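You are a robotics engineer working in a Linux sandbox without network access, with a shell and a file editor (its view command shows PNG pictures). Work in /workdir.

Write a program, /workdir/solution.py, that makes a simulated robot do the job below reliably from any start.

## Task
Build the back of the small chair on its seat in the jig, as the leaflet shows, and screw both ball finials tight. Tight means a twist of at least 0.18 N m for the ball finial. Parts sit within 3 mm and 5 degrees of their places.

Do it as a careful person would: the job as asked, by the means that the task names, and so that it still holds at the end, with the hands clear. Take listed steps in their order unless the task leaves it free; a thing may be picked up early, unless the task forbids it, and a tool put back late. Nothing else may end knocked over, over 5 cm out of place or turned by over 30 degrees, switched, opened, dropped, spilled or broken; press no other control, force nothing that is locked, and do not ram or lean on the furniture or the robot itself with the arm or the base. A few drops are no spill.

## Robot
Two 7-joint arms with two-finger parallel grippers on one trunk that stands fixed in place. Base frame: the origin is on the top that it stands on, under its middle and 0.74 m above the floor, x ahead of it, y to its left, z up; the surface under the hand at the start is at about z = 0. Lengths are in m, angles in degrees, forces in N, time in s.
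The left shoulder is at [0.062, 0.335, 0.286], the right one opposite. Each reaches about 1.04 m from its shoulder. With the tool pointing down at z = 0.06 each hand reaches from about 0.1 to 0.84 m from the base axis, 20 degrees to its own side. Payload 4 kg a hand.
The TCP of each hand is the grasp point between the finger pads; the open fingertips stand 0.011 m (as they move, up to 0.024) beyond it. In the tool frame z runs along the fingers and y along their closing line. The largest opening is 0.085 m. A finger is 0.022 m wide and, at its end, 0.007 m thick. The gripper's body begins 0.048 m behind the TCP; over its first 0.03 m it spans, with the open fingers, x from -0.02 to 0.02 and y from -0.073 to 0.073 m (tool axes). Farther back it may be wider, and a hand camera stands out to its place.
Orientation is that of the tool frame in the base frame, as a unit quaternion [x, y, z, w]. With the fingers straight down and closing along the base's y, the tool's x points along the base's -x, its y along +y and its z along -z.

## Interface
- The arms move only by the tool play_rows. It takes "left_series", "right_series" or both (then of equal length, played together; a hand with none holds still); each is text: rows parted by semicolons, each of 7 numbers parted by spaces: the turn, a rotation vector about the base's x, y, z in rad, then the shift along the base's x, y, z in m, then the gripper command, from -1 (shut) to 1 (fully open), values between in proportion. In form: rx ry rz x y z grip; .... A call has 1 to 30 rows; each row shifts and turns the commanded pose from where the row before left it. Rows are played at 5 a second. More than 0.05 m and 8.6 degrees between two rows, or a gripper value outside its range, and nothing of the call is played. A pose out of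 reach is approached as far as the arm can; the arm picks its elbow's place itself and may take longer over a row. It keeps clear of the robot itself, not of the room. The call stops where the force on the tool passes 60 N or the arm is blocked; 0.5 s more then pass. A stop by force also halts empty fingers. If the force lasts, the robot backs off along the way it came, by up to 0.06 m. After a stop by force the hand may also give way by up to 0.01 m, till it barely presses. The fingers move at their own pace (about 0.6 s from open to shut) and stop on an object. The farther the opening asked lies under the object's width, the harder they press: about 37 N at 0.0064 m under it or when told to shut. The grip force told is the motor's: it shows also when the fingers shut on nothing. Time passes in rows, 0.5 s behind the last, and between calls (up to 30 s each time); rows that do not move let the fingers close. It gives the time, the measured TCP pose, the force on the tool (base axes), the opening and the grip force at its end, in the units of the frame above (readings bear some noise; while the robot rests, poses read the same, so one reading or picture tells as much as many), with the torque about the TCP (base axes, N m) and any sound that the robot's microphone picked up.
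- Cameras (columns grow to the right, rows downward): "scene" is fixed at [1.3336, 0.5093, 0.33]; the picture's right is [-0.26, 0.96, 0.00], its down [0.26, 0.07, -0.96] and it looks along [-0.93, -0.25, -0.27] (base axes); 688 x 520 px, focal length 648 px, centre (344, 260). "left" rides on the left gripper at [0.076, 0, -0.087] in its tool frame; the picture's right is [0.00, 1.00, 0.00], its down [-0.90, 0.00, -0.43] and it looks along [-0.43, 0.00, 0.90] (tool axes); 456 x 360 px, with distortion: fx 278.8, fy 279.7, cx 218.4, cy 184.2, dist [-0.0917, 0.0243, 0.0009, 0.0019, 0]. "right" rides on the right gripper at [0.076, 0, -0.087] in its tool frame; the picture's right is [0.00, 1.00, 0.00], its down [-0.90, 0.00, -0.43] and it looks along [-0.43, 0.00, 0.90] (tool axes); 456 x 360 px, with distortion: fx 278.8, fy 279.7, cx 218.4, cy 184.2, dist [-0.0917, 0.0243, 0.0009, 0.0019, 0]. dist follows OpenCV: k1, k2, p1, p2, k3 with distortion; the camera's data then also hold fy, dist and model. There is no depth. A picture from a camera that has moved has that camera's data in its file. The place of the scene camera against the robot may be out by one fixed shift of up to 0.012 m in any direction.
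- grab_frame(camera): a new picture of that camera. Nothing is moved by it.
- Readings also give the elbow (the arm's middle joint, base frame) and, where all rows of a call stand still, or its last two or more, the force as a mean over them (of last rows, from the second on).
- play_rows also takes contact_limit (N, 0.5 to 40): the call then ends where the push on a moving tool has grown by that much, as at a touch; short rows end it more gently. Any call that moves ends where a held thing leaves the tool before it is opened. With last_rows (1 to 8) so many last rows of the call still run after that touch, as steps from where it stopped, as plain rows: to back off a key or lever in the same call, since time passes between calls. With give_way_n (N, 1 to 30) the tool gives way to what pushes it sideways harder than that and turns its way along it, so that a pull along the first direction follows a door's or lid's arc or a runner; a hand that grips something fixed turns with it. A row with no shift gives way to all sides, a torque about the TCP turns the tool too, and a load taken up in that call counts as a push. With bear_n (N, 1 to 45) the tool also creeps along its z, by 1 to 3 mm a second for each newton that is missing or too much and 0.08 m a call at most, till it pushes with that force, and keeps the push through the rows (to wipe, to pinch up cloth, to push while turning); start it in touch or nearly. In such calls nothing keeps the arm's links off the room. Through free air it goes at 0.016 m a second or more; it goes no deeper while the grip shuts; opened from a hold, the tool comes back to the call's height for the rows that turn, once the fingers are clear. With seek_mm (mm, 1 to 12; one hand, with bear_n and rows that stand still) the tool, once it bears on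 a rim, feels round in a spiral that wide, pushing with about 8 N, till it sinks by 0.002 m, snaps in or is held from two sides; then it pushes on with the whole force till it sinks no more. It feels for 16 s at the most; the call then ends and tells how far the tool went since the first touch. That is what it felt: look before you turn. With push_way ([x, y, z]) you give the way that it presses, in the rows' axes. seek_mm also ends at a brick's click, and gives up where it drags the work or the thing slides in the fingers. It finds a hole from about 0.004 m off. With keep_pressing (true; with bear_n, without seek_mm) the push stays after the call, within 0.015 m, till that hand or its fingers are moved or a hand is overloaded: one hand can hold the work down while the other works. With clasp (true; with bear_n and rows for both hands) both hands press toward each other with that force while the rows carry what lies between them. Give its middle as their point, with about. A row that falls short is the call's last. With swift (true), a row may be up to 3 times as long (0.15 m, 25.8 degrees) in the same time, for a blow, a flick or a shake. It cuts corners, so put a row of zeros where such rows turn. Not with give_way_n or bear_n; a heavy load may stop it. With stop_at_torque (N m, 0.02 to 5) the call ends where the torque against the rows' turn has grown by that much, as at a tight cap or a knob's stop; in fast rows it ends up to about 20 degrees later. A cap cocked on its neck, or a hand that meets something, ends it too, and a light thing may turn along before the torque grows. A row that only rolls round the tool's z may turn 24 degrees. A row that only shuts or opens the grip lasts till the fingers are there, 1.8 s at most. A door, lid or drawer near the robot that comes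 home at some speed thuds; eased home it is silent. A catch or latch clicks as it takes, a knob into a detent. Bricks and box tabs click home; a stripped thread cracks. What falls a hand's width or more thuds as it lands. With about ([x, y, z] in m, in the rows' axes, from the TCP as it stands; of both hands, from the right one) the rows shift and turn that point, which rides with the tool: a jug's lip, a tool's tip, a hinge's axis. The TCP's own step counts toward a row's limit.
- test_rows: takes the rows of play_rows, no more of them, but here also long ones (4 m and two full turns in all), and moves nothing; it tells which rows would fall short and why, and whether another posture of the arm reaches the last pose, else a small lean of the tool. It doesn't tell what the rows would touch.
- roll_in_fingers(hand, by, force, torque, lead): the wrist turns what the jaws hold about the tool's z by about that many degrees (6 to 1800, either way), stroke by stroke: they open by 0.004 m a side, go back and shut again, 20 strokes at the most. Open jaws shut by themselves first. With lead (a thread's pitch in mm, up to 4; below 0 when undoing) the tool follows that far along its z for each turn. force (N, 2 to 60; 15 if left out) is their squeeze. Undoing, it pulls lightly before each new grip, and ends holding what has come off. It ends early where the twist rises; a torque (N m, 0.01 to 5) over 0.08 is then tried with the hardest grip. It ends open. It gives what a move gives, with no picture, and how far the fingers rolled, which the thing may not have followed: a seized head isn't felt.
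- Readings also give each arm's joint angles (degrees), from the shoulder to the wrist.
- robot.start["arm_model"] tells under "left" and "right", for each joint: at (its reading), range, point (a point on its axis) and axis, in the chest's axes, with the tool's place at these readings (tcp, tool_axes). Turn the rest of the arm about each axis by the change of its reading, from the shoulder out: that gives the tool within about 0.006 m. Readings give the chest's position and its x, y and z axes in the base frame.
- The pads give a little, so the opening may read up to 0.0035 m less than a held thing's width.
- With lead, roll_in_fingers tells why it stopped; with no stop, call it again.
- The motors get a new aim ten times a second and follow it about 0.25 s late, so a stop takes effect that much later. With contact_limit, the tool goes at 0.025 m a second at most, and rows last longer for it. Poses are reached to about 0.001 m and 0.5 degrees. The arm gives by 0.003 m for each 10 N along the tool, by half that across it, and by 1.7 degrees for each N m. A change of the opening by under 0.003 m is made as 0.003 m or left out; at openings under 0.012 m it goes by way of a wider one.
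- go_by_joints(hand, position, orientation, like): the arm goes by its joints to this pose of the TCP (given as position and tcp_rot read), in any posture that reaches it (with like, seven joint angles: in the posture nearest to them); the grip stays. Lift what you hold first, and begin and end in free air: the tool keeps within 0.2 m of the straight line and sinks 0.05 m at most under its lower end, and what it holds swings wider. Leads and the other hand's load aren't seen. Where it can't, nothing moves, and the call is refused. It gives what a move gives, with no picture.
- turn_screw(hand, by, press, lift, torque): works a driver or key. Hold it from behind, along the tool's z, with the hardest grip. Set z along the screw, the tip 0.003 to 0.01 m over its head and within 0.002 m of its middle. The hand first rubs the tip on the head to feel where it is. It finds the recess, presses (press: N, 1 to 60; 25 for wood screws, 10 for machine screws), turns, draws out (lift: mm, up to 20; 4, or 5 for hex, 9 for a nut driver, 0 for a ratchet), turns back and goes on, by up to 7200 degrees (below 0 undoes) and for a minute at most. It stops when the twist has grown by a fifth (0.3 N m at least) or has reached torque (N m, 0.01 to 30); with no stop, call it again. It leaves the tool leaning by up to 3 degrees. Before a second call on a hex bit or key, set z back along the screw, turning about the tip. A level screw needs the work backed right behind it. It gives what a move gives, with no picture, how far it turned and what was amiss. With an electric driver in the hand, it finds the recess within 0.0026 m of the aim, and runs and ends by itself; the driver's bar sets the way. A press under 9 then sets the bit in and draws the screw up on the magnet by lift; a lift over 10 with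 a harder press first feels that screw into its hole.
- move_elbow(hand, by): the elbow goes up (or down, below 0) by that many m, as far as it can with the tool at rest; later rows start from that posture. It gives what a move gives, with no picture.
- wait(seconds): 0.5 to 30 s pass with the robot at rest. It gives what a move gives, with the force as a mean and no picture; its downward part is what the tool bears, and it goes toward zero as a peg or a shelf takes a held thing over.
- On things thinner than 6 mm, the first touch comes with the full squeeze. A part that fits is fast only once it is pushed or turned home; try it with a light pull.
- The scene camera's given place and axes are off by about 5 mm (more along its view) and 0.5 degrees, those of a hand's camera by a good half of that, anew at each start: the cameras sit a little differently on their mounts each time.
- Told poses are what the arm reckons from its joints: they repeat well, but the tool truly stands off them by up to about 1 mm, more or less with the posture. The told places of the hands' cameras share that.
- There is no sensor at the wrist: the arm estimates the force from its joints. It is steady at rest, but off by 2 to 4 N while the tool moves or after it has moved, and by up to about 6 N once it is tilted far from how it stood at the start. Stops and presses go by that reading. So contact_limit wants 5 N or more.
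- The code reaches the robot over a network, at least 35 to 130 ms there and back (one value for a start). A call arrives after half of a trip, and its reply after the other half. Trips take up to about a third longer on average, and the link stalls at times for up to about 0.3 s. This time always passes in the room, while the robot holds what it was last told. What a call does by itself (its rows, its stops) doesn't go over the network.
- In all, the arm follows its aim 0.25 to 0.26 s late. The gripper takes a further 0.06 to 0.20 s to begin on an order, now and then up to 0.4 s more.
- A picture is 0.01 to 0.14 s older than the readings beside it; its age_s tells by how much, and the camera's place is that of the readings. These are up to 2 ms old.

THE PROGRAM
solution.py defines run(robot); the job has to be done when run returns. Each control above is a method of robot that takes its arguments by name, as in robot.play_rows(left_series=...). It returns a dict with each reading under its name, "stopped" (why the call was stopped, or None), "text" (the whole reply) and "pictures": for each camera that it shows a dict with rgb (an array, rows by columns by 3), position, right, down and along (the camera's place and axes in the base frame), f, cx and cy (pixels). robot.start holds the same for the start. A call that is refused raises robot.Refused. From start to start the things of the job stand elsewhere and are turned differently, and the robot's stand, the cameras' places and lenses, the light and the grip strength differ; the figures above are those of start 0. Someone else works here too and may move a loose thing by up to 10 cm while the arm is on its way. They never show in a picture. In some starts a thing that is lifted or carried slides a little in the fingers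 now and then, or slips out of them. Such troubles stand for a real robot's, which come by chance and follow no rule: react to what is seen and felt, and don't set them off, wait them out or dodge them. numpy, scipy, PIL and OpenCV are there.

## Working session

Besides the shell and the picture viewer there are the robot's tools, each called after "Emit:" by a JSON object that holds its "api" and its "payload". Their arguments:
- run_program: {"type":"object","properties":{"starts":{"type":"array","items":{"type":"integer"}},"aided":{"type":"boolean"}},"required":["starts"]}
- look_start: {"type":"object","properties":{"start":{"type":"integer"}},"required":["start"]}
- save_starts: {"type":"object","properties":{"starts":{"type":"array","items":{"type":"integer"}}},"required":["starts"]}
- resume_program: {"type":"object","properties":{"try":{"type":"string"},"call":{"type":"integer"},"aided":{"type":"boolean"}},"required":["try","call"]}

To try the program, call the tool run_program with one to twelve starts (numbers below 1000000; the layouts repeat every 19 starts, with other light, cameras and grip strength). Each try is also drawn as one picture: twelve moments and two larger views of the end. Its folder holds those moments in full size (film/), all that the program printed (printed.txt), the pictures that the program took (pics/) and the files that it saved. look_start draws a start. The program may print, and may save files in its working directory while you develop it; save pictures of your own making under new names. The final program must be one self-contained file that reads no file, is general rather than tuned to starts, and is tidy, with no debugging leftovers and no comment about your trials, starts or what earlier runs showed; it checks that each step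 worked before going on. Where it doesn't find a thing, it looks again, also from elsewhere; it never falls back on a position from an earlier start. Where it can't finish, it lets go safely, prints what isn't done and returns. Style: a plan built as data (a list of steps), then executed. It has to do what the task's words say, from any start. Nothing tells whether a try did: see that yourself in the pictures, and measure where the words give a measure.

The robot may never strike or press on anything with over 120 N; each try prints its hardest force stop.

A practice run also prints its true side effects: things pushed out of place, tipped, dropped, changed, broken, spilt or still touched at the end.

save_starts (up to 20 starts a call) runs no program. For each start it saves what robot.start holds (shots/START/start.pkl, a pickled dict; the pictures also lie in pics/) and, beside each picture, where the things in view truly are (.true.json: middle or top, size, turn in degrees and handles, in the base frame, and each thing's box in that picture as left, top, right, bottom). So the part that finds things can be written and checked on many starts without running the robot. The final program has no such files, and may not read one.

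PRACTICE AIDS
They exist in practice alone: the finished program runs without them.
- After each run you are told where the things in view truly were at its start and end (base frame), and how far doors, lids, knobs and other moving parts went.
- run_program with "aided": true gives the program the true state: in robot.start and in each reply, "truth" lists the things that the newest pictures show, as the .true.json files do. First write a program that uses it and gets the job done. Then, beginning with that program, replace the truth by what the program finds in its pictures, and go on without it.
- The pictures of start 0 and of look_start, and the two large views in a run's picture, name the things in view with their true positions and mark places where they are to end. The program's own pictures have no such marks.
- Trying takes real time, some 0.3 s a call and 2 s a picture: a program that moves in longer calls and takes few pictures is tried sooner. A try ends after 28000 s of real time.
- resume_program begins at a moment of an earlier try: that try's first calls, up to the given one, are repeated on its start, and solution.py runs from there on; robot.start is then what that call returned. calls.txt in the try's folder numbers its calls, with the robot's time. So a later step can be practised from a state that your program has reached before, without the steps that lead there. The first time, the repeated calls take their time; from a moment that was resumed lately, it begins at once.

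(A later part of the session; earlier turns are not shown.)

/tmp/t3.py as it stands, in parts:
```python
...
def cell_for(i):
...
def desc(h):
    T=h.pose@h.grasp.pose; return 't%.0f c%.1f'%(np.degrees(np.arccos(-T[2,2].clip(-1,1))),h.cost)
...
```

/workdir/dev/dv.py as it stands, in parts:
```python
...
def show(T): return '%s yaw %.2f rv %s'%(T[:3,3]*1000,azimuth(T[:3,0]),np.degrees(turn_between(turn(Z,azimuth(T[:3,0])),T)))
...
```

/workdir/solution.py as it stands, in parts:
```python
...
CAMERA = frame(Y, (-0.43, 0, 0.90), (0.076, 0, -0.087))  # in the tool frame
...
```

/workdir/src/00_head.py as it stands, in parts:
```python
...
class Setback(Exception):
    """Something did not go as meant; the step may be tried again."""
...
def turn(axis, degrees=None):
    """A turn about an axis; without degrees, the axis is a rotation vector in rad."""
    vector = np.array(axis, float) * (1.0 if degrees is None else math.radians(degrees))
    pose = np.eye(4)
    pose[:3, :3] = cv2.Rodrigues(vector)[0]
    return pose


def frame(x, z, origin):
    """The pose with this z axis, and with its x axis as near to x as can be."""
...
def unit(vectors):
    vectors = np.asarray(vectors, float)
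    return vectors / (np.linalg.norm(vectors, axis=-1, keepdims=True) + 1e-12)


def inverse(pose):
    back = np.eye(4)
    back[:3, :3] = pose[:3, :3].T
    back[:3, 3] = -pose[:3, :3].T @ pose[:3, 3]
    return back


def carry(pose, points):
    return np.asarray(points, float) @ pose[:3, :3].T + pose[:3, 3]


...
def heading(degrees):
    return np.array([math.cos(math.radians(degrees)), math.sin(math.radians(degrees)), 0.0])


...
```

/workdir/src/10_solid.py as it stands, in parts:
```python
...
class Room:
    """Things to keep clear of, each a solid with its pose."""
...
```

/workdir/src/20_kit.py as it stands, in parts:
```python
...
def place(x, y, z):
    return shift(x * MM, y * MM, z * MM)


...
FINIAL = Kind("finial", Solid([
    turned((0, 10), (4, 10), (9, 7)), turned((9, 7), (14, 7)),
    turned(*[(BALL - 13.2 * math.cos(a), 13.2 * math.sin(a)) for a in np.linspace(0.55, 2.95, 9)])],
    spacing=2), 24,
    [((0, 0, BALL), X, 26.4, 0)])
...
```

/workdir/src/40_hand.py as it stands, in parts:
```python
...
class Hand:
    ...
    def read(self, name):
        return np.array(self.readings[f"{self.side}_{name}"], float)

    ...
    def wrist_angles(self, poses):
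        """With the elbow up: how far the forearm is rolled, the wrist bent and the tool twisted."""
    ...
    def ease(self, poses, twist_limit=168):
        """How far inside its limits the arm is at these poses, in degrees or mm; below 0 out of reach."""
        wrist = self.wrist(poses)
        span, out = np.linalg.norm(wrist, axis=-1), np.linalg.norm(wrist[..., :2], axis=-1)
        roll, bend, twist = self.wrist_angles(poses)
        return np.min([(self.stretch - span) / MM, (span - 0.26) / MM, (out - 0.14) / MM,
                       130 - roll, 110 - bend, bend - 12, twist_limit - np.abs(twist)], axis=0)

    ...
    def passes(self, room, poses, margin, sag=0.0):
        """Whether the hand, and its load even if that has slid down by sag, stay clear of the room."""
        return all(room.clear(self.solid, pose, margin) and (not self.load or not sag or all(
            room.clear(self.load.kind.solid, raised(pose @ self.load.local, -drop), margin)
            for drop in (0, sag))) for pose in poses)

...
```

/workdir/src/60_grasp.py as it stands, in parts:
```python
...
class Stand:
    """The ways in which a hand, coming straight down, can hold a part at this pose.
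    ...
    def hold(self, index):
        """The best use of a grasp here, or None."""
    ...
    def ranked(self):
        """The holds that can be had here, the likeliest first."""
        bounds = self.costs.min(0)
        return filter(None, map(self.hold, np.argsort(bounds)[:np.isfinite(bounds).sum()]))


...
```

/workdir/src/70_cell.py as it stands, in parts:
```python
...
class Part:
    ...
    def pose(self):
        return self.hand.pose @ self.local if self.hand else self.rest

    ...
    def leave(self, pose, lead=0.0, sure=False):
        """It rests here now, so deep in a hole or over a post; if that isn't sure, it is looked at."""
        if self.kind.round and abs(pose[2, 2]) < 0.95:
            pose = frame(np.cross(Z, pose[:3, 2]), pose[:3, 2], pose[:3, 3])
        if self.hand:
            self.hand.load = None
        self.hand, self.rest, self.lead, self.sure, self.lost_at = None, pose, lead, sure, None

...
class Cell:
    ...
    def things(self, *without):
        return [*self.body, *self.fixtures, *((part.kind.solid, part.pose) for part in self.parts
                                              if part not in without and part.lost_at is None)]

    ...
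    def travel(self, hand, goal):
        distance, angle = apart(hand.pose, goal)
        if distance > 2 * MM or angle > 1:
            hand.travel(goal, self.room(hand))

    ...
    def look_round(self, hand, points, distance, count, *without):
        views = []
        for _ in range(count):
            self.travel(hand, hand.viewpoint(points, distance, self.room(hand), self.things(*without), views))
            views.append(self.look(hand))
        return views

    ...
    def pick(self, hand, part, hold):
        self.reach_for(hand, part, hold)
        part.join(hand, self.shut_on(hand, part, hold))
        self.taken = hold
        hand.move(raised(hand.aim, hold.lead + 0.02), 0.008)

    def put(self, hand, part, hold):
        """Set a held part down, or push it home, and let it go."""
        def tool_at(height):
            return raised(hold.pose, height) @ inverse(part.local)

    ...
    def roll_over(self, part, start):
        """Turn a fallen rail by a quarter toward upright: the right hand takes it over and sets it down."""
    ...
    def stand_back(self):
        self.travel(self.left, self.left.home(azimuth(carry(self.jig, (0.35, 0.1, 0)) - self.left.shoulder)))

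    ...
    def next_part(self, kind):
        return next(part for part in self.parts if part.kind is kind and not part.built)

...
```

```bash
cd /workdir && cat src/70_cell.py src/80_plan.py
```

```text
# ------------------------------------------------------------------------------- the work

class Part:
    """A part, at rest or in a hand. local is its pose in the tool frame while it is held."""

    def __init__(self, kind, pose, lead=0.0):
        self.kind, self.hand, self.built = kind, None, False
        self.leave(pose, lead, sure=lead > 0)

    @property
    def pose(self):
        return self.hand.pose @ self.local if self.hand else self.rest

    def join(self, hand, local):
        self.hand, self.local, hand.load = hand, local, self

    def leave(self, pose, lead=0.0, sure=False):
        """It rests here now, so deep in a hole or over a post; if that isn't sure, it is looked at."""
        if self.kind.round and abs(pose[2, 2]) < 0.95:
            pose = frame(np.cross(Z, pose[:3, 2]), pose[:3, 2], pose[:3, 3])
        if self.hand:
            self.hand.load = None
        self.hand, self.rest, self.lead, self.sure, self.lost_at = None, pose, lead, sure, None

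    def lose(self):
        spot = carry(self.pose, self.kind.solid.middle)
        self.leave(self.rest, self.lead)
        self.lost_at = spot

    def off(self, goal):
        """How far it is from a goal: sideways and upward (at its worst ends), and in angle."""
        ends = self.kind.solid.middle + np.outer((-0.5, 0.5), self.kind.size * self.kind.axis)
        goal = min(goal @ np.array(self.kind.alike), key=lambda pose: apart(pose, self.pose)[1])
        miss = carry(self.pose, ends) - carry(goal, ends)
        angle = math.degrees(math.acos(min(self.pose[2, 2], 1))) if self.kind.round else apart(goal, self.pose)[1]
        return np.linalg.norm(miss.mean(0)[:2]), miss[np.argmax(np.abs(miss[:, 2])), 2], angle

    def sits(self, goal, proud=0.0):
        sideways, upward, angle = self.off(goal)
        return sideways < 2.8 * MM and -2.5 * MM < upward < 2.2 * MM + proud and angle < (8 if proud else 4.5)


class Cell:
    """The robot and what it knows of its table."""

    def __init__(self, robot):
        self.robot, readings = robot, dict(robot.start)
        self.hands = self.left, self.right = [Hand(robot, readings, side) for side in ("left", "right")]
        self.body = [(TABLE, shift()), (MAST, shift()), *((COLUMN, shift(*hand.shoulder[:2])) for hand in self.hands)]
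        self.fixtures, self.parts, self.unknown = [], [], [(UNKNOWN, shift())]
        self.table = self.jig = self.rack = self.lookout = self.taken = None
        self.wayside = shift(*self.right.shoulder[:2] + (0.34, -0.12), 0.4) @ turn(Z, -20) @ turn(X, 180)

    def things(self, *without):
        return [*self.body, *self.fixtures, *((part.kind.solid, part.pose) for part in self.parts
                                              if part not in without and part.lost_at is None)]

    def room(self, hand):
        other = self.right if hand is self.left else self.left
        return Room([*self.things(hand.load), *self.unknown, (other.solid, other.pose)])

    def travel(self, hand, goal):
        distance, angle = apart(hand.pose, goal)
        if distance > 2 * MM or angle > 1:
            hand.travel(goal, self.room(hand))

    # ------------------------------------------------------------------------ looking

    def look(self, hand):
        picture = self.robot.grab_frame(camera=hand.side)["pictures"][hand.side]
        return View(picture, hand.mount, [(each.solid, each.pose) for each in self.hands])

    def look_round(self, hand, points, distance, count, *without):
        views = []
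        for _ in range(count):
            self.travel(hand, hand.viewpoint(points, distance, self.room(hand), self.things(*without), views))
            views.append(self.look(hand))
        return views

    def scan(self):
        """Pictures of all that the left arm reaches: straight down from an inner arc, then from an outer."""
        self.travel(self.right, self.wayside)
        foot = self.left.shoulder * (1, 1, 0)
        eyes = [frame(heading(bearing), -Z, foot + 0.48 * heading(bearing) + 0.54 * Z)
                for bearing in range(-88, 40, 21)]
        eyes += [frame(heading(bearing - 90), 0.18 * heading(bearing) - Z, foot + 0.76 * heading(bearing) + 0.46 * Z)
                 for bearing in (24, 6, -12)]
        views = []
        for eye in eyes:
            self.travel(self.left, eye @ inverse(CAMERA))
            views.append(self.look(self.left))
        return views

    def survey(self):
        """Find the jig, the rack, the leaflet and the parts, and learn how the cameras sit."""
        self.fixtures, self.parts, self.unknown = [], [], [(UNKNOWN, shift())]
        views = self.scan()
        self.table = find_table(views)
        guesses = find_footprint(views, JIG, 0.02, lambda view: view.wood, self.table, [])
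        jig = best_fit(views, JIG, guesses, (10, 10, 0, 0, 0, 3), []).pose
        views += self.look_round(self.left, carry(jig, JIG.corners) + 0.03 * Z, 0.42, 4)
        jig = fit(views, JIG, jig, (5, 5, 0, 0, 0, 1), calibrate=True, reaches=(9, 6, 4, 3, 2, 2, 2))
        if jig.quality < 0.55:
            raise Setback("the jig with the seat is not to be seen")
        self.jig = jig.pose
        self.fixtures.append((JIG, self.jig))
        self.find_rack(views)
        guesses = find_footprint(views, LEAFLET, 0.0, lambda view: ~view.blue, self.table, self.things())
        guesses = [guess @ shift(x) for guess in guesses[::2] for x in np.linspace(-0.05, 0.05, 5)]
        self.fixtures.append((LEAFLET, best_fit(views, LEAFLET, guesses, (20, 20, 0, 0, 0, 5), self.things()).pose))
        points = lattice(self.table.middle, max(self.table.high - self.table.middle), (0.008, 0.016), 4 * MM)
        for kind in (RAIL, CREST, FINIAL, FINIAL):
            found = self.search(views, points, kind, [])
            self.parts.append(Part(kind, found[0].pose if found else self.jig))
            if not found:
                self.parts[-1].lose()
        self.unknown = []
        self.post_lookout()

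    def find_rack(self, views):
        def stocked(rack):
            return sum(merit(fit(views, kind.solid, rack @ pose, (1, 1, 0, 0, 0, 0), reaches=(3,)))
                       for kind, pose in RACK_HOLES)

        guesses = find_footprint(views, RACK, 0.024, lambda view: ~view.wood & ~view.blue, self.table, self.fixtures)
        found = max((fit(views, RACK, guess, (10, 10, 0, 0, 0, 3)) for guess in guesses),
                    key=lambda each: stocked(each.pose))
        self.parts = [Part(kind, found.pose @ pose, RACK.high[2] - pose[2, 3]) for kind, pose in RACK_HOLES]
        found = fit(views, RACK, found.pose, (2, 2, 0, 0, 0, 1), self.things())
        if found.quality < 0.55:
            raise Setback("the rack is not to be seen")
        self.rack = found.pose
        self.fixtures.append((RACK, self.rack))
        for part, (_, pose) in zip(self.parts, RACK_HOLES):
            part.rest = self.rack @ pose

    def post_lookout(self):
        """Find the right hand a place from which it sees the chair's back, and learn how its camera sits."""
        room = Room(self.things())
        for aside in (0, 10, -10, 20, -20, 30, -30, 40, -40, 50, -50):
            ahead = self.jig[:3, :3] @ heading(90 + aside)
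            eye = frame(np.cross(ahead, Z), ahead - 0.36 * Z, carry(self.jig, (0, 0.095, 0.28)) - 0.38 * ahead)
            self.lookout = eye @ inverse(CAMERA)
            if self.right.ease(self.lookout) > 5 and self.right.passes(room, [self.lookout], 0.03):
                break
        else:
            raise Setback("the right hand has no place to watch from")
        self.stand_back()
        views = self.look_round(self.right, carry(self.jig, JIG.corners) + 0.03 * Z, 0.36, 2)
        self.travel(self.right, self.lookout)
        views.append(self.look(self.right))
        found = fit(views, JIG, self.jig, [0] * 6, calibrate=True, reaches=(9, 6, 4, 3, 2, 2, 2))
        if found.quality < 0.5:
            raise Setback("the right camera does not see the jig")

    def search(self, views, points, kind, guesses):
        """Fits of a part of this kind to the guesses and to unknown wood, the best first."""
        known = [thing for thing in self.things() if thing[0] not in (TABLE, JIG, RACK)]
        lumps = find_lumps(views, points, self.table, self.jig, known)
        found = [best_fit(views, kind.solid, poses, [10] * 6, self.things())
                 for poses in [[guess] for guess in guesses] + [poses_in(kind, lump) for lump in lumps]]
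        return sorted((each for each in found if each.quality > 0.55 and merit(each) > 15), key=merit, reverse=True)

    def confirm(self, part):
        """Look closely at where a part is thought to be. Tells whether it is there."""
        kind, solid = part.kind, part.kind.solid
        points = carry(part.pose, solid.skin[::len(solid.skin) // 40])
        views = self.look_round(self.left, points, 0.17 + 0.4 * kind.size.max(), 3, part)
        found = best_fit(views, solid, likenesses(kind, part.pose), [6] * 3 + [10] * 3, self.things(part))
        if found.quality < 0.62 or found.count < 0.6 * kind.size.max() / solid.spacing:
            part.lose()
            return False
        part.leave(found.pose, sure=True)
        return True

    def locate(self, part, goal):
        """Find a part: where it was, then round the spot where it was lost, then all over the table."""
        self.travel(self.right, self.wayside)
        if part.lost_at is None and self.confirm(part):
            return
        spot, guesses = part.lost_at * (1, 1, 0) + 0.03 * Z, [part.rest, goal]
        around = spot + 0.13 * np.array([heading(bearing) for bearing in range(0, 360, 30)])
        for look, points in (
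                (lambda: self.look_round(self.left, around, 0.4, 4),
                 lattice(spot, 0.3, np.arange(0.004, 0.15, 0.004), 4 * MM)),
                (self.scan, lattice(self.table.middle, max(self.table.high - self.table.middle),
                                    np.arange(0.005, 0.06, 0.005), 5 * MM))):
            for found in self.search(look(), points, part.kind, guesses)[:2]:
                part.leave(found.pose)
                if self.confirm(part):
                    return
        part.lost_at = spot
        raise Setback(f"the {part.kind.name} is nowhere to be seen")

    def watch(self, part):
        """See with both cameras how a part sits in the fingers; it may have slid down."""
        tool = part.hand.pose
        down = tool[:3, :3] @ (-tool[2, :3] * (1, 0, 1))
        guesses = [shift(*down * slide * MM) @ part.pose for slide in (0, -5, 5, 10, 15, 20)]
        found = best_fit([self.look(hand) for hand in self.hands], part.kind.solid, guesses, (4, 0, 4, 0, 3, 0),
                         self.things(part), tool @ place(0, 0, 12), (6, 4, 3, 2, 2))
        if found.quality > 0.5:
            part.local = inverse(tool) @ found.pose

    def inspect(self, part, goal, proud=0.0):
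        """Tells whether a part sits at its goal; the close look has the last word."""
        self.travel(self.right, self.lookout)
        guesses = [raised(goal, height * MM) for height in (0, 5, 10)]
        found = best_fit([self.look(self.right), self.look(self.left)], part.kind.solid, guesses,
                         (0.5, 0.5, 4, 0.5, 0.5, 0.5), self.things(part), reaches=(4, 3, 2, 2))
        if found.quality > 0.55:
            part.leave(found.pose)
            if part.sits(goal, proud):
                return True
        self.locate(part, goal)
        return part.sits(goal, proud)

    # ----------------------------------------------------------------------- handling

    def withdraw(self, hand):
        """Go straight up till the fingers are free to open, and open them."""
        room = self.room(hand)
        for height in np.arange(0.04, 0.3, 0.02):
            high = hand.lifted(hand.aim, hand.aim[2, 3] + height)
            if room.clear(gripper(OPEN), high, 15 * MM):
                break
        hand.move(high, 0.015)
        hand.jaws(OPEN)

    def shut_on(self, hand, part, hold):
        """Close the fingers on a part. They centre and align it, but for what lies in the pads' plane."""
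        miss = inverse(hand.pose) @ hold.pose @ hold.grasp.pose
        hand.jaws(0)
        if not -5 < hand.width - hold.grasp.width < 4:
            hand.jaws(hold.opening)
            raise Setback(f"the fingers did not close on the {part.kind.name} as they should")
        return shift(miss[0, 3], 0, miss[2, 3]) @ turn(Y * miss[0, 2]) @ inverse(hold.grasp.pose)

    def reach_for(self, hand, part, hold):
        """Bring the open fingers round a part, after a last look that it is still there."""
        hand.jaws(hold.opening)
        self.travel(hand, raised(hold.pose @ hold.grasp.pose, HOVER))
        part.sure = False
        found = fit([self.look(hand)], part.kind.solid, hold.pose, (1, 1, 0.3, 0.3, 0.3, 0.3), self.things(part))
        if found.count > 15 and (found.quality < 0.4 or apart(found.pose, hold.pose)[0] > 3.5 * MM):
            raise Setback(f"the {part.kind.name} is no longer where it was")
        tool = hold.pose @ hold.grasp.pose
        hand.settle(raised(tool, HOVER), 12 * MM * Z)
        hand.feel(raised(hand.aim, tool[2, 3] - hand.pose[2, 3]), 8)
        if hand.pose[2, 3] - tool[2, 3] > 3 * MM:
            raise Setback(f"the fingers met something over the {part.kind.name}")

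    def pick(self, hand, part, hold):
        self.reach_for(hand, part, hold)
        part.join(hand, self.shut_on(hand, part, hold))
        self.taken = hold
        hand.move(raised(hand.aim, hold.lead + 0.02), 0.008)

    def put(self, hand, part, hold):
        """Set a held part down, or push it home, and let it go."""
        def tool_at(height):
            return raised(hold.pose, height) @ inverse(part.local)

        self.travel(hand, hand.lifted(tool_at(hold.lead), tool_at(hold.lead + 0.035)[2, 3]))
        for attempt in range(4):
            self.watch(part)
            if attempt % 2 == 0:
                hand.feel(tool_at(hold.lead + 5 * MM), 8, 0.01)
                hand.settle(tool_at(hold.lead + 5 * MM), part.local[:3, 3])
            else:
                hand.seek(12)
            hand.feel(raised(hand.aim, hold.pose[2, 3] - part.pose[2, 3] - 8 * MM), 10 if hold.lead else 6, 0.004)
            self.watch(part)
            if not hold.lead or part.off(hold.pose)[1] < 2 * MM:
                break
        else:
            raise Setback(f"the {part.kind.name} does not go in")
        part.leave(hold.pose, hold.lead)
        hand.jaws(hold.opening)
        self.withdraw(hand)

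    def stopovers(self, part):
        """Stands at which a part can be set down for a new grasp: its holes in the rack, then the seat."""
        things, kind = self.things(part), part.kind
        room = Room([thing for thing in things if thing[0] is not RACK])
        holes = [Stand(self.left, kind, self.rack @ pose, things, RACK.high[2] - pose[2, 3])
                 for other, pose in RACK_HOLES if other is kind and room.clear(kind.solid, self.rack @ pose, 2 * MM)]
        return holes, [Stand(self.left, kind, pose, things) for pose in self.on_seat(part, laid_flat(kind, part.pose))]

    def on_seat(self, part, lying):
        """The poses in which a part, turned like this, can lie clear on the front of the seat."""
        solid, room = part.kind.solid, Room(self.things(part))
        lying = lying @ shift(*-solid.middle)
        lying = raised(lying, SEAT_TOP * MM - carry(lying, solid.corners)[:, 2].min())
        poses = [self.jig @ place(0, -40, 0) @ yaw @ lying for yaw in half_turns(12)]
        return [pose for pose in poses if room.clear(solid, raised(pose, 0.012), 0.01)
                and np.abs(carry(inverse(self.jig) @ pose, solid.corners)[:, 1]).max() < 0.13]

    def roll_over(self, part, start):
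        """Turn a fallen rail by a quarter toward upright: the right hand takes it over and sets it down."""
        kind, (giver, taker) = part.kind, self.hands
        lying = turn(X, 90) if part.pose[2, 2] < -0.7 else shift()
        rests = [Stand(taker, kind, pose, self.things(part)) for pose in self.on_seat(part, lying)]
        gives = sorted((hold for rest in rests for hold in itertools.islice(rest.ranked(), 40)), key=lambda hold: hold.cost)
        room, spots = Room(self.things(part)), [carry(self.jig, (0, -0.1, z)) for z in (0.17, 0.25)]
        for take, give in itertools.product(itertools.islice(start.ranked(), 12), gives):
            first, second = take.grasp, give.grasp
            if abs(first.pose[:3, 2] @ second.pose[:3, 2]) > 0.3 or not all(
                    Room([(gripper(first.width + 30), first.pose @ shift(z=-away))]).clear(
                        gripper(OPEN), second.pose @ shift(z=-back), 8 * MM)
                    for away, back in ((0, 0), (0, 0.03), (0, 0.06), (0.03, 0), (0.06, 0))):
                continue
            for pose in meetings(giver, taker, first, second, spots):
                if room.clear(kind.solid, pose, 0.04) and all(
                        room.clear(gripper(OPEN), pose @ grasp.pose, 0.02) for grasp in (first, second)):
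                    return self.hand_over(part, take, pose, give)
        raise Setback(f"there is no way to turn the {kind.name} over")

    def hand_over(self, part, take, meeting, give):
        giver, taker = self.hands
        self.pick(giver, part, take)
        self.travel(giver, meeting @ take.grasp.pose)
        self.travel(taker, meeting @ give.grasp.pose @ shift(z=-0.07))
        self.watch(part)
        taker.move(part.pose @ give.grasp.pose @ shift(z=-0.045))
        if taker.feel(part.pose @ give.grasp.pose, 8):
            raise Setback(f"the right hand met the {part.kind.name} too early")
        local = self.shut_on(taker, part, give._replace(pose=part.pose, opening=OPEN))
        giver.load = None
        part.join(taker, local)
        self.taken = give
        giver.jaws(min(take.grasp.width + 30, OPEN))
        giver.move(giver.aim @ shift(z=-0.07), 0.015)
        giver.jaws(OPEN)
        self.stand_back()
        self.put(taker, part, give)

    def stand_back(self):
        self.travel(self.left, self.left.home(azimuth(carry(self.jig, (0.35, 0.1, 0)) - self.left.shoulder)))

    def bring(self, part, goal, lead):
        """Take a part to its goal, or, where no grasp serves at both ends, a step nearer."""
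        kind, things = part.kind, self.things(part)
        start = Stand(self.left, kind, part.pose, [*things, (self.right.solid, self.right.pose)], part.lead)
        end = Stand(self.left, kind, goal, [*things, (self.right.solid, self.lookout)], lead)
        way = route(start, end)
        direct = way.cost < np.inf
        if not direct and kind.axis[0] and part.pose[2, 2] < 0.7:
            self.travel(self.right, self.wayside)
            self.roll_over(part, start)
            return False
        if not direct:
            holes, spots = self.stopovers(part)
            least = np.inf
            for stop in holes + spots:
                first = route(start, stop, least)
                onward = min(route(stop, stand, least - first.cost).cost + extra
                             for stand, extra in [(end, 0)] + [(hole, 10) for hole in holes if hole is not stop])
                if first.cost + onward < least:
                    way, least = first, first.cost + onward
        if not way.take:
            part.sure = False
            raise Setback(f"there is no way to grasp the {kind.name}")
        self.pick(self.left, part, way.take)
        self.travel(self.right, self.lookout if direct else self.wayside)
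        self.put(self.left, part, way.give)
        return direct

    def set_in(self, part, goal, lead, thread=0.0):
        """Get a part to sit at its goal, or by its thread's length over it."""
        for _ in range(5):
            if not part.sure:
                self.locate(part, goal)
                if part.sits(goal, thread):
                    return
                part.lead = max(lead + thread - part.off(goal)[1], 0) if part.off(goal)[0] < 0.02 else part.lead
            if self.bring(part, raised(goal, thread), lead) and self.inspect(part, goal, thread):
                return
        raise Setback(f"the {part.kind.name} does not come to sit in its place")

    # -------------------------------------------------------------------------- steps

    def next_part(self, kind):
        return next(part for part in self.parts if part.kind is kind and not part.built)

    def build(self, kind, spot, lead):
        part, goal = self.next_part(kind), self.jig @ place(*spot)
        self.set_in(part, goal, lead * MM)
        part.leave(goal, sure=True)
        part.built = True

    def screw_on(self, kind, spot, lead, thread):
        part, goal, hand = self.next_part(kind), self.jig @ place(*spot), self.left
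        self.set_in(part, goal, lead * MM, thread * MM)
        upright = raised(goal, np.clip(part.off(goal)[1], 0, thread * MM))
        hold = next(Stand(hand, kind, upright, self.things(part)).ranked(), None)
        if not hold:
            raise Setback(f"the {kind.name} is out of reach")
        self.reach_for(hand, part, hold)
        twist = hand.screw(hold.opening)
        self.withdraw(hand)
        if not self.inspect(part, goal) or twist < TIGHT:
            raise Setback(f"the {kind.name} is not tight")
        print(f"twist {twist:.2f} N m")
        part.leave(goal, sure=True)
        part.built = True

    def let_go(self):
        """Empty the hands safely: what they hold goes back to where it came from, or down till it touches."""
        for hand in self.hands:
            part = hand.load
            try:
                if part:
                    self.put(hand, part, self.taken)
            except (Setback, self.robot.Refused):
                if hand.load:
                    part.lose()
                    hand.feel(raised(hand.aim, -0.3), 8)
                    hand.jaws(round(hand.width) + 10)
            if hand.opening < OPEN:
                self.withdraw(hand)


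# ------------------------------------------------------------------------------- the plan

Step = namedtuple("Step", "title action arguments")

# A part's spot is that of its foot in the jig's frame; then comes how far it slides home. All in mm.
PLAN = [
    Step("find the jig and the parts", Cell.survey, ()),
    Step("first post", Cell.build, (POST, (125, 95, 19), 18)),
    Step("second post", Cell.build, (POST, (-125, 95, 19), 18)),
    Step("lower rail", Cell.build, (RAIL, (0, 95, 71), 181)),
    Step("first spindle", Cell.build, (SPINDLE, (88, 95, 79), 12)),
    Step("second spindle", Cell.build, (SPINDLE, (-88, 95, 79), 12)),
    Step("third spindle", Cell.build, (SPINDLE, (52, 95, 79), 12)),
    Step("fourth spindle", Cell.build, (SPINDLE, (-52, 95, 79), 12)),
    Step("splat", Cell.build, (SPLAT, (0, 95, 79), 12)),
    Step("crest rail", Cell.build, (CREST, (0, 95, 212), 40)),
    Step("first finial", Cell.screw_on, (FINIAL, (125, 95, 242), 4, 6)),
    Step("second finial", Cell.screw_on, (FINIAL, (-125, 95, 242), 4, 6)),
]
ATTEMPTS = 6


def carry_out(cell, step):
    for _ in range(ATTEMPTS):
        try:
            cell.let_go()
            step.action(cell, *step.arguments)
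            print(f"done: {step.title}")
            return True
        except (Setback, cell.robot.Refused) as setback:
            print(f"{step.title}: {setback}")
    return False


def run(robot):
    cell = Cell(robot)
    left_over = list(itertools.dropwhile(lambda step: carry_out(cell, step), PLAN))
    if left_over:
        print("not done:", ", ".join(step.title for step in left_over))
    try:
        cell.let_go()
        cell.travel(cell.right, cell.wayside)
    except (Setback, robot.Refused) as setback:
        print(f"clearing the hands: {setback}")
```

```bash
cd /workdir && cat dev/all.py dev/dv.py dev/hook.py; cat /tmp/t3.py
```

```text
import glob
exec(''.join(open(f).read() for f in sorted(glob.glob('/workdir/src/*.py')))+open('/workdir/dev/dv.py').read())
# offline helpers: exec'd after the src modules
import pickle, glob, time
np.set_printoptions(precision=2, suppress=True, linewidth=200)
def sv(n,im): cv2.imwrite(n,np.ascontiguousarray(im[...,::-1]))
def overlay(view,solid,pose,others=(),scale=2,im=None,col=(0,255,0)):
    if im is None: im=cv2.resize(view.rgb,None,fx=scale,fy=scale,interpolation=cv2.INTER_CUBIC)
    p,px,n=view.contour(solid,pose,others)
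    for a in px: cv2.circle(im,tuple(np.round(((a+0.5)*scale-0.5)*16).astype(int).tolist()),10,col,-1,cv2.LINE_AA,4)
    return im
def rect(view,T,xr,yr,res,grid=10):
    A,B=np.meshgrid(np.arange(xr[0],xr[1],res),np.arange(yr[1],yr[0],-res))
    px,_=view.project(carry(T,np.stack([A,B,0*A],-1)*MM))
    im=cv2.remap(view.rgb,px.astype(np.float32),None,cv2.INTER_CUBIC)
    im=(255*(im/255.)**0.7).astype(np.uint8)
    if grid:
        for a in np.arange(np.ceil(xr[0]/grid)*grid,xr[1],grid):
            x=int(round((a-xr[0])/res)); im[::6,min(x,im.shape[1]-1)]=(0,255,0); cv2.putText(im,'%d'%a,(x+2,12),0,0.35,(255,255,0),1)
        for b in np.arange(np.ceil(yr[0]/grid)*grid,yr[1],grid):
            y=int(round((yr[1]-b)/res)); im[min(y,im.shape[0]-1),::6]=(0,255,0); cv2.putText(im,'%d'%b,(2,y-2),0,0.35,(255,255,0),1)
    return im
def tile(ims,cols,name='/tmp/m.png'):
    h=max(i.shape[0] for i in ims); w=max(i.shape[1] for i in ims); rows=(len(ims)+cols-1)//cols
    W=np.zeros((rows*h,cols*w,3),np.uint8)
    for k,im in enumerate(ims): W[k//cols*h:k//cols*h+im.shape[0],k%cols*w:k%cols*w+im.shape[1]]=im
    sv(name,W)
def show(T): return '%s yaw %.2f rv %s'%(T[:3,3]*1000,azimuth(T[:3,0]),np.degrees(turn_between(turn(Z,azimuth(T[:3,0])),T)))
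SEAT0=shift(0.4313,0.1343,0)@turn(Z,45)
def tool(r,h):
    return shift(*r[h+'_position'])@turn(Rotation.from_quat(r[h+'_tcp_rot']).as_rotvec())
def mkview(s,mount):
    return View(s['pic'],mount,[(gripper(round(s['read'][h+'_width']*1000)),tool(s['read'],h)) for h in('left','right')])
def load(run): return pickle.load(open(glob.glob('runs/%s/shots.pkl'%run)[0],'rb'))
def tru(truth,name): return [t for t in truth if name in t['name']]
def seat_true(truth):
    c=np.array(tru(truth,'seat')[0]['centre']); U=heading(45); c0=SEAT0[:3,3]
    return shift(*(c0+U*0.05*round((c-c0)@U/0.05)))@turn(Z,45)
def alltruth(S):
    out={}
    for s in S:
        for t in s['truth'] or []: out[(t['name'],tuple(np.round(t['centre'],2)))]=t
    return list(out.values())
def true_pose(t):
    n=t['name']; c=np.array(t['centre'])
    if 'finial' in n and t['tilt']>60:
        d=heading(t['yaw']-90)*np.sin(np.radians(t['tilt']))+Z*np.cos(np.radians(t['tilt']))
        return frame(np.cross(Z,d),d,c-d*0.019)
    k=kind_of(n); return shift(*c)@turn(Z,t['yaw'])@shift(*-k.solid.middle)
def kind_of(n): return POST if 'post' in n else SPINDLE if 'spindle' in n else SPLAT if 'splat' in n else RAIL if 'lower' in n else CREST if 'crest' in n else FINIAL if 'finial' in n else None
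def err(kind,pose,truth):
    best=None
    for t in truth:
        if kind_of(t['name']) is kind:
            T=true_pose(t); d=carry(pose,kind.solid.middle)-np.array(t['centre'])
            a=np.degrees(np.arccos(np.clip((pose[:3,:3]@kind.axis)@(T[:3,:3]@kind.axis),-1,1)))
            if kind.axis[0]: a=min(a,180-a)
            if best is None or np.linalg.norm(d)<best[0]: best=(np.linalg.norm(d),'%s d%s ax%.1f up%.0f'%(kind.name,(d*1000).round(1),a,np.degrees(np.arccos(np.clip(pose[2,2],-1,1)))))
    return best[1] if best else kind.name+' ?'

# ---- dev hooks
import pickle, time
np.set_printoptions(precision=2, suppress=True, linewidth=220)
SHOTS=[]
class Spy:
    def __init__(s,robot):
        s.robot=robot; s.start=robot.start; s.Refused=robot.Refused; s.last=dict(robot.start); s.n=0; s.truth=robot.start.get('truth')
    def __getattr__(s,name):
        def f(**k):
            out=getattr(s.robot,name)(**k); s.n+=1
            if name=='grab_frame':
                SHOTS.append(dict(pic=out['pictures'][k['camera']],cam=k['camera'],tag=str(s.n),truth=out.get('truth'),read={a:b for a,b in s.last.items() if a not in('pictures','text','truth','arm_model')}))
            elif name=='test_rows':
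                if 'every row' not in out['text']: print('   [%d] test_rows:'%s.n,out['text'][:300].replace('\n',' | '))
            else:
                s.last.update(out)
                if name!='play_rows': print('   [%d] %s'%(s.n,name),{a:b for a,b in k.items() if a not in ('position','orientation')},out['text'].split('\nt:')[0][:200].replace('\n',' | '))
            if out.get('truth'): s.truth=out['truth']
            return out
        return f
def save_shots(): pickle.dump(SHOTS,open('shots.pkl','wb'))
exec(open('dev/all.py').read())
import json,sys
class Fake:
    class Refused(Exception): pass
    def __init__(s,st): s.start=st
def cell_for(i):
    st=pickle.load(open(f'shots/{i}/start.pkl','rb'))
    TR={}
    for f in glob.glob(f'shots/{i}/**/*.true.json',recursive=True):
        j=json.load(open(f)); j=j if isinstance(j,list) else j.get('things',j)
        for t in j: TR[(t['name'],tuple(t['centre']))]=t
    TR=list(TR.values()); c=Cell(Fake(st)); 
    p=min((np.array(t['centre']) for t in tru(TR,'post')),key=lambda c:c[0])
    c.jig=seat_true([dict(name='seat',centre=p+carry(turn(Z,45),(0.35,-0.09,0)))]); c.rack=c.jig@place(-315,25,0)
    lf=tru(TR,'leaflet')[0]; c.fixtures=[(JIG,c.jig),(RACK,c.rack),(LEAFLET,shift(*lf['centre'][:2])@turn(Z,lf['yaw']))]
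    c.parts=[Part(k,c.rack@p,RACK.high[2]-p[2,3]) for k,p in RACK_HOLES]+[Part(kind_of(t['name']),true_pose(t)) for t in TR if kind_of(t['name']) in (RAIL,CREST,FINIAL)]
    c.unknown=[]; room=Room(c.things())
    for aside in (0, 10, -10, 20, -20, 30, -30, 40, -40, 50, -50):
        ahead = c.jig[:3, :3] @ heading(90 + aside)
        eye = frame(np.cross(ahead, Z), ahead - 0.36 * Z, carry(c.jig, (0, 0.095, 0.28)) - 0.38 * ahead)
        c.lookout = eye @ inverse(CAMERA)
        if c.right.ease(c.lookout) > 5 and c.right.passes(room, [c.lookout], 0.03): break
    else: aside=None
    c.aside=aside
    return c
def desc(h):
    T=h.pose@h.grasp.pose; return 't%.0f c%.1f'%(np.degrees(np.arccos(-T[2,2].clip(-1,1))),h.cost)
if __name__=='__main__':
  for i in eval(sys.argv[1]):
    c=cell_for(i); out=[]; t0=time.time()
    for step in PLAN[1:]:
        kind,spot,lead=step.arguments[:3]; goal=c.jig@place(*spot)
        try: part=c.next_part(kind)
        except StopIteration: out.append('missing'); continue
        th=c.things(part)
        start=Stand(c.left,kind,part.pose,th+[(gripper(85),c.lookout)]*(part.lead>0),part.lead); end=Stand(c.left,kind,raised(goal,0.006*(kind is FINIAL)),th+[(gripper(85),c.lookout)],lead*MM)
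        w=route(start,end)
        if w.take: 
            if w.cost>0.01: out.append('%s(%s>%s)'%(kind.name[:4],desc(w.take),desc(w.give)))
        else:
            holes,spots=c.stopovers(part); r=[route(start,s).cost+route(s,end).cost for s in holes+spots]
            out.append('%s VIA %.1f'%(kind.name,min(r)))
        part.leave(goal); part.built=True
    print(i,c.aside,*out,'%.0fs'%(time.time()-t0))
```

```bash
cd /workdir && sed -i 's/\*(part.lead>0)/*int(part.lead>0)/' /tmp/t3.py && cp /tmp/t3.py dev/t3.py && timeout 560 python3 dev/t3.py "range(19)"
```

```text
0 -50 lowe(t0 c0.0>t0 c0.2) spla(t15 c4.6>t15 c2.5) fini(t23 c0.6>t60 c4.0) finial VIA 6.3 2s
1 -50 lowe(t0 c0.2>t0 c0.4) spla(t15 c4.6>t15 c2.5) fini(t27 c4.5>t60 c4.2) fini(t23 c1.2>t60 c4.2) 1s
2 -50 lowe(t0 c0.0>t0 c0.3) spla(t15 c4.6>t15 c2.5) fini(t27 c4.5>t60 c4.2) fini(t38 c1.6>t45 c2.3) 1s
3 -50 lowe(t0 c1.0>t0 c1.2) spla(t15 c4.6>t15 c2.5) fini(t23 c0.9>t60 c4.0) fini(t23 c0.6>t60 c4.0) 1s
4 -50 lowe(t0 c0.0>t0 c0.2) spla(t15 c4.6>t15 c2.5) cres(t15 c0.4>t15 c0.3) fini(t27 c4.7>t60 c4.2) fini(t38 c1.9>t45 c2.3) 1s
5 None lowe(t0 c2.2>t0 c0.5) spla(t15 c4.5>t15 c2.5) fini(t38 c2.1>t45 c2.3) fini(t23 c0.8>t60 c4.1) 1s
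6 -50 lowe(t0 c0.0>t0 c0.2) spla(t15 c4.6>t15 c2.5) cres(t15 c1.1>t15 c0.3) fini(t38 c2.1>t45 c2.3) fini(t38 c1.6>t45 c2.3) 1s
7 None lowe(t15 c2.8>t15 c0.5) spla(t15 c4.5>t15 c2.5) fini(t38 c2.1>t45 c2.3) fini(t38 c2.1>t45 c2.3) 1s
8 -50 lowe(t0 c0.0>t0 c0.2) spla(t15 c4.6>t15 c2.5) fini(t23 c1.5>t60 c4.0) fini(t23 c1.0>t60 c4.0) 1s
9 None lowe(t0 c0.2>t0 c0.3) spla(t15 c4.5>t15 c2.5) fini(t38 c2.0>t45 c2.3) fini(t38 c1.7>t45 c2.3) 1s
10 None lowe(t0 c0.5>t0 c0.7) spla(t15 c4.5>t15 c2.5) fini(t23 c0.6>t60 c4.1) fini(t38 c1.8>t45 c2.3) 1s
11 -50 lowe(t0 c0.0>t0 c0.3) spla(t15 c4.6>t15 c2.5) finial VIA 5.5 finial VIA 11.7 2s
12 -50 lowe(t15 c0.3>t15 c0.3) spla(t15 c4.6>t15 c2.5) fini(t38 c3.1>t45 c3.5) fini(t38 c2.1>t45 c2.3) 1s
13 -50 lowe(t0 c0.5>t0 c0.7) spla(t15 c4.6>t15 c2.5) finial VIA 5.5 fini(t23 c0.7>t60 c4.0) 1s
14 -50 lowe(t0 c0.0>t0 c0.2) spla(t15 c4.6>t15 c2.5) fini(t23 c2.7>t60 c4.0) fini(t38 c2.4>t45 c2.3) 1s
15 -50 lowe(t0 c1.5>t0 c0.7) spla(t15 c4.6>t15 c2.5) finial VIA 5.5 finial VIA 5.5 2s
16 None lowe(t0 c0.0>t0 c0.3) spla(t15 c4.5>t15 c2.5) fini(t38 c1.6>t45 c2.3) finial VIA 5.5 1s
17 None lowe(t0 c0.0>t0 c0.3) spla(t15 c4.5>t15 c2.5) finial VIA inf finial VIA 5.7 1s
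18 -50 lowe(t0 c0.5>t0 c0.7) spla(t15 c4.6>t15 c2.5) fini(t23 c0.6>t60 c4.0) fini(t38 c2.4>t45 c2.3) 1s
```

```bash
cd /workdir && cat > /tmp/t4.py <<'EOF'
import sys; sys.argv=['x','[]']
exec(open('dev/t3.py').read())
for i in (0,5,2,9):
    c=cell_for(i); room=Room(c.things()); print(i,show(c.jig))
    for roll in (0,180,90,-90):
      for pitch in (20,32):
        row=[]
        for aside in range(0,-70,-10):
            ahead=c.jig[:3,:3]@heading(90+aside); d=unit(ahead-np.tan(np.radians(pitch))*Z)
            eye=frame(np.cross(ahead,Z),d,carry(c.jig,(0,.095,.17))-0.40*d)@turn(Z,roll)@turn(X,-8)
            T=eye@inverse(CAMERA)
            row.append('%4.0f%s'%(c.right.ease(T),'*' if not c.right.passes(room,[T],0.03) else ' '))
        print('  ',roll,pitch,*row, c.right.wrist_angles(T).round())
    if i==5: break
print([ (i,round(cell_for(i).jig[0,3],2)) for i in range(19)])
EOF
python3 /tmp/t4.py
```

```text
0 [431.3 134.3   0. ] yaw 45.00 rv [0. 0. 0.]
   0 20  -16    -3     7     9    -6     0  -102* [ 90.  87. 131.]
   0 32  -11     3    13    22    14     3   -88  [  98.   75. -180.]
   180 20   -5    11    23    33    42    47    19  [72. 46. 69.]
   180 32   -4    12    23    33    43    45    34  [ 37.  46. 118.]
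   90 20   13    23    31    36   -32  -118* -164* [178.  98. -95.]
   90 32   19    29    38    46    25   -25   -44  [ 124.   14. -149.]
   -90 20 -104   -28    -4     9    19    27    34  [ 73.  76. 117.]
   -90 32 -100   -30    -3    10    14    16    17  [ 66.  71. 151.]
5 [360.59  63.59   0.  ] yaw 45.00 rv [0. 0. 0.]
   0 20  -11    -1     7    -0   -11   -32  -114* [ 67.  55. 130.]
   0 32   -6     4    12    14     6   -35  -115* [ 60.  72. 174.]
   180 20    4    14    22    29    35    30   -36* [58. 69. 63.]
   180 32    6    16    24    31    37    44    -6  [ 38.  55. 113.]
   90 20   13    21    27    16   -68  -138* -158* [ 31.  41. -79.]
   90 32   19    26    32    36   -17   -86  -103  [  61.   79. -164.]
   -90 20  -29   -12     0    10    18    25     2  [ 58.  79. 110.]
   -90 32  -29   -10     2    11    19    24    25  [ 56.  80. 143.]
[(0, np.float64(0.43)), (1, np.float64(0.43)), (2, np.float64(0.43)), (3, np.float64(0.43)), (4, np.float64(0.43)), (5, np.float64(0.36)), (6, np.float64(0.43)), (7, np.float64(0.36)), (8, np.float64(0.43)), (9, np.float64(0.36)), (10, np.float64(0.36)), (11, np.float64(0.43)), (12, np.float64(0.43)), (13, np.float64(0.43)), (14, np.float64(0.43)), (15, np.float64(0.43)), (16, np.float64(0.4)), (17, np.float64(0.4)), (18, np.float64(0.43))]
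```

```bash
cd /workdir && python3 - <<'EOF'
import re
s=open('src/70_cell.py').read()
old=s[s.index("        room = Room(self.things())\n        for aside"):s.index("        self.stand_back()\n        views = self.look_round(self.right")]
new='''        room, back = Room(self.things()), carry(self.jig, (0, 0.095, 0.17))
        for aside in sorted(range(-60, 61, 10), key=abs):
            sight = unit(self.jig[:3, :3] @ heading(90 + aside) - 0.36 * Z)
            self.lookout = frame(np.cross(Z, sight), sight, back - 0.4 * sight) @ turn(X, -8) @ inverse(CAMERA)
            if self.right.ease(self.lookout) > 18 and self.right.passes(room, [self.lookout], 0.03):
                break
        else:
            raise Setback("the right hand has no place to watch from")
'''
s=s.replace(old,new)
s=s.replace('''    def put(self, hand, part, hold):
        """Set a held part down, or push it home, and let it go."""''','''    def put(self, hand, part, hold, watched=False):
        """Set a held part down, or push it home, and let it go."""''')
s=s.replace('''tool_at(hold.lead + 0.035)[2, 3]))
''','''tool_at(hold.lead + 0.035)[2, 3]))
        if watched:
            self.travel(self.right, self.lookout)
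''')
s=s.replace('''        self.pick(self.left, part, way.take)
        self.travel(self.right, self.lookout if direct else self.wayside)
        self.put(self.left, part, way.give)
''','''        self.pick(self.left, part, way.take)
        self.put(self.left, part, way.give, watched=direct)
''')
s=s.replace('''        direct = way.cost < np.inf
        if not direct and kind.axis[0] and part.pose[2, 2] < 0.7:
            self.travel(self.right, self.wayside)
            self.roll_over(part, start)
            return False
        if not direct:
''','''        direct = way.cost < np.inf
        if not direct:
            self.travel(self.right, self.wayside)
            if kind.axis[0] and part.pose[2, 2] < 0.7:
                self.roll_over(part, start)
                return False
''')
open('src/70_cell.py','w').write(s)
t=open('dev/t3.py').read()
old=t[t.index("    for aside in (0, 10"):t.index("    else: aside=None")]
t=t.replace(old,'''    back=carry(c.jig,(0,.095,.17))
    for aside in sorted(range(-60, 61, 10), key=abs):
        sight = unit(c.jig[:3, :3] @ heading(90 + aside) - 0.36 * Z)
        c.lookout = frame(np.cross(Z, sight), sight, back - 0.4 * sight) @ turn(X, -8) @ inverse(CAMERA)
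        if c.right.ease(c.lookout) > 18 and c.right.passes(room, [c.lookout], 0.03): break
''')
open('dev/t3.py','w').write(t)
EOF
cat > /tmp/t4.py <<'EOF'
import sys; sys.argv=['x','[]']
exec(open('dev/t3.py').read())
for i in (17,11,0,12):
  c=cell_for(i); print(i,c.aside)
  for step in PLAN[1:10]:
    kind,spot,lead=step.arguments[:3]; part=c.next_part(kind); part.leave(c.jig@place(*spot)); part.built=True
  for part in c.parts[-4:]:
    if part.kind is not FINIAL: continue
    print('  finial in jig frame',(carry(inverse(c.jig)@part.pose,[(0,0,0),(0,0,.025)])*1000).round().tolist())
    st=Stand(c.left,FINIAL,part.pose,c.things(part)); hs=list(itertools.islice(st.ranked(),400)); print('   holds',len(hs),[desc(h) for h in hs[:4]])
    for h in hs[:3]: print('    ',h.grasp.pose[:3,2].round(2),(h.grasp.pose[:3,3]*1000).round(),h.opening)
EOF
python3 /tmp/t4.py
```

```text
17 -20
  finial in jig frame [[188.0, 109.0, 11.0], [191.0, 84.0, 14.0]]
   holds 0 []
  finial in jig frame [[203.0, 165.0, 11.0], [187.0, 184.0, 14.0]]
   holds 164 ['t7 c1.3', 't7 c1.3', 't7 c0.5', 't7 c0.5']
     [ 0. -1.  0.] [ 0. 12. 25.] 48
     [ 0.  1. -0.] [  0. -12.  25.] 48
     [ 0. -1.  0.] [ 0. 17. 25.] 48
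11 -20
  finial in jig frame [[349.0, -61.0, 11.0], [374.0, -65.0, 14.0]]
   holds 200 ['t7 c0.1', 't7 c0.1', 't7 c0.1', 't7 c0.1']
     [ 0.  1. -0.] [  0. -12.  25.] 48
     [ 0. -1.  0.] [ 0. 12. 25.] 48
     [ 0.  1. -0.] [  0. -12.  25.] 48
  finial in jig frame [[175.0, 155.0, 11.0], [150.0, 158.0, 14.0]]
   holds 14 ['t17 c5.9', 't17 c5.9', 't17 c6.2', 't17 c6.2']
     [ 0. -1.  0.] [ 0. 20. 32.] 48
     [ 0.  1. -0.] [  0. -20.  32.] 48
     [ 0. -1.  0.] [ 0. 21. 25.] 48
0 -20
  finial in jig frame [[510.0, -113.0, 11.0], [495.0, -93.0, 14.0]]
   holds 108 ['t23 c0.6', 't23 c0.6', 't23 c0.8', 't23 c0.8']
     [ 0.    0.87 -0.5 ] [  0. -10.  31.] 48
     [ 0.   -0.87 -0.5 ] [ 0. 10. 31.] 48
     [ 0.   -0.87 -0.5 ] [ 0. 15. 33.] 48
  finial in jig frame [[129.0, 200.0, 11.0], [123.0, 176.0, 14.0]]
   holds 46 ['t7 c1.0', 't7 c1.0', 't7 c1.1', 't7 c1.1']
     [ 0.  1. -0.] [  0. -12.  25.] 48
     [ 0. -1.  0.] [ 0. 12. 25.] 48
     [ 0. -1.  0.] [ 0. 17. 25.] 48
12 -20
  finial in jig frame [[215.0, -117.0, 11.0], [191.0, -109.0, 14.0]]
   holds 90 ['t17 c6.5', 't17 c6.5', 't17 c6.5', 't17 c6.5']
     [ 0.   -0.97 -0.26] [ 0. 16. 25.] 35
     [ 0.   -0.97 -0.26] [ 0. 16. 25.] 35
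     [ 0.    0.97 -0.26] [  0. -16.  25.] 35
  finial in jig frame [[349.0, 46.0, 11.0], [370.0, 59.0, 14.0]]
   holds 304 ['t7 c0.1', 't7 c0.1', 't7 c0.1', 't7 c0.1']
     [ 0. -1.  0.] [ 0. 12. 25.] 48
     [ 0.  1. -0.] [  0. -12.  25.] 48
     [ 0. -1.  0.] [ 0. 12. 25.] 48
```

```bash
cd /workdir && ls shots/17 shots/17/pics; python3 - <<'EOF'
import cv2,glob,numpy as np
ims=[cv2.resize(cv2.imread(glob.glob(f'shots/{i}/pics/*scene*.png')[0]),None,fx=0.7,fy=0.7,interpolation=cv2.INTER_AREA)[90:330] for i in (17,5,4,12,9,15)]
cv2.imwrite('/tmp/m.png',np.vstack([np.hstack(ims[:3]),np.hstack(ims[3:])]))
EOF
```

```text
shots/17:
pics
start.pkl

shots/17/pics:
000_left.json
000_left.png
000_left.true.json
000_right.json
000_right.png
000_right.true.json
000_scene.json
000_scene.png
000_scene.true.json
```

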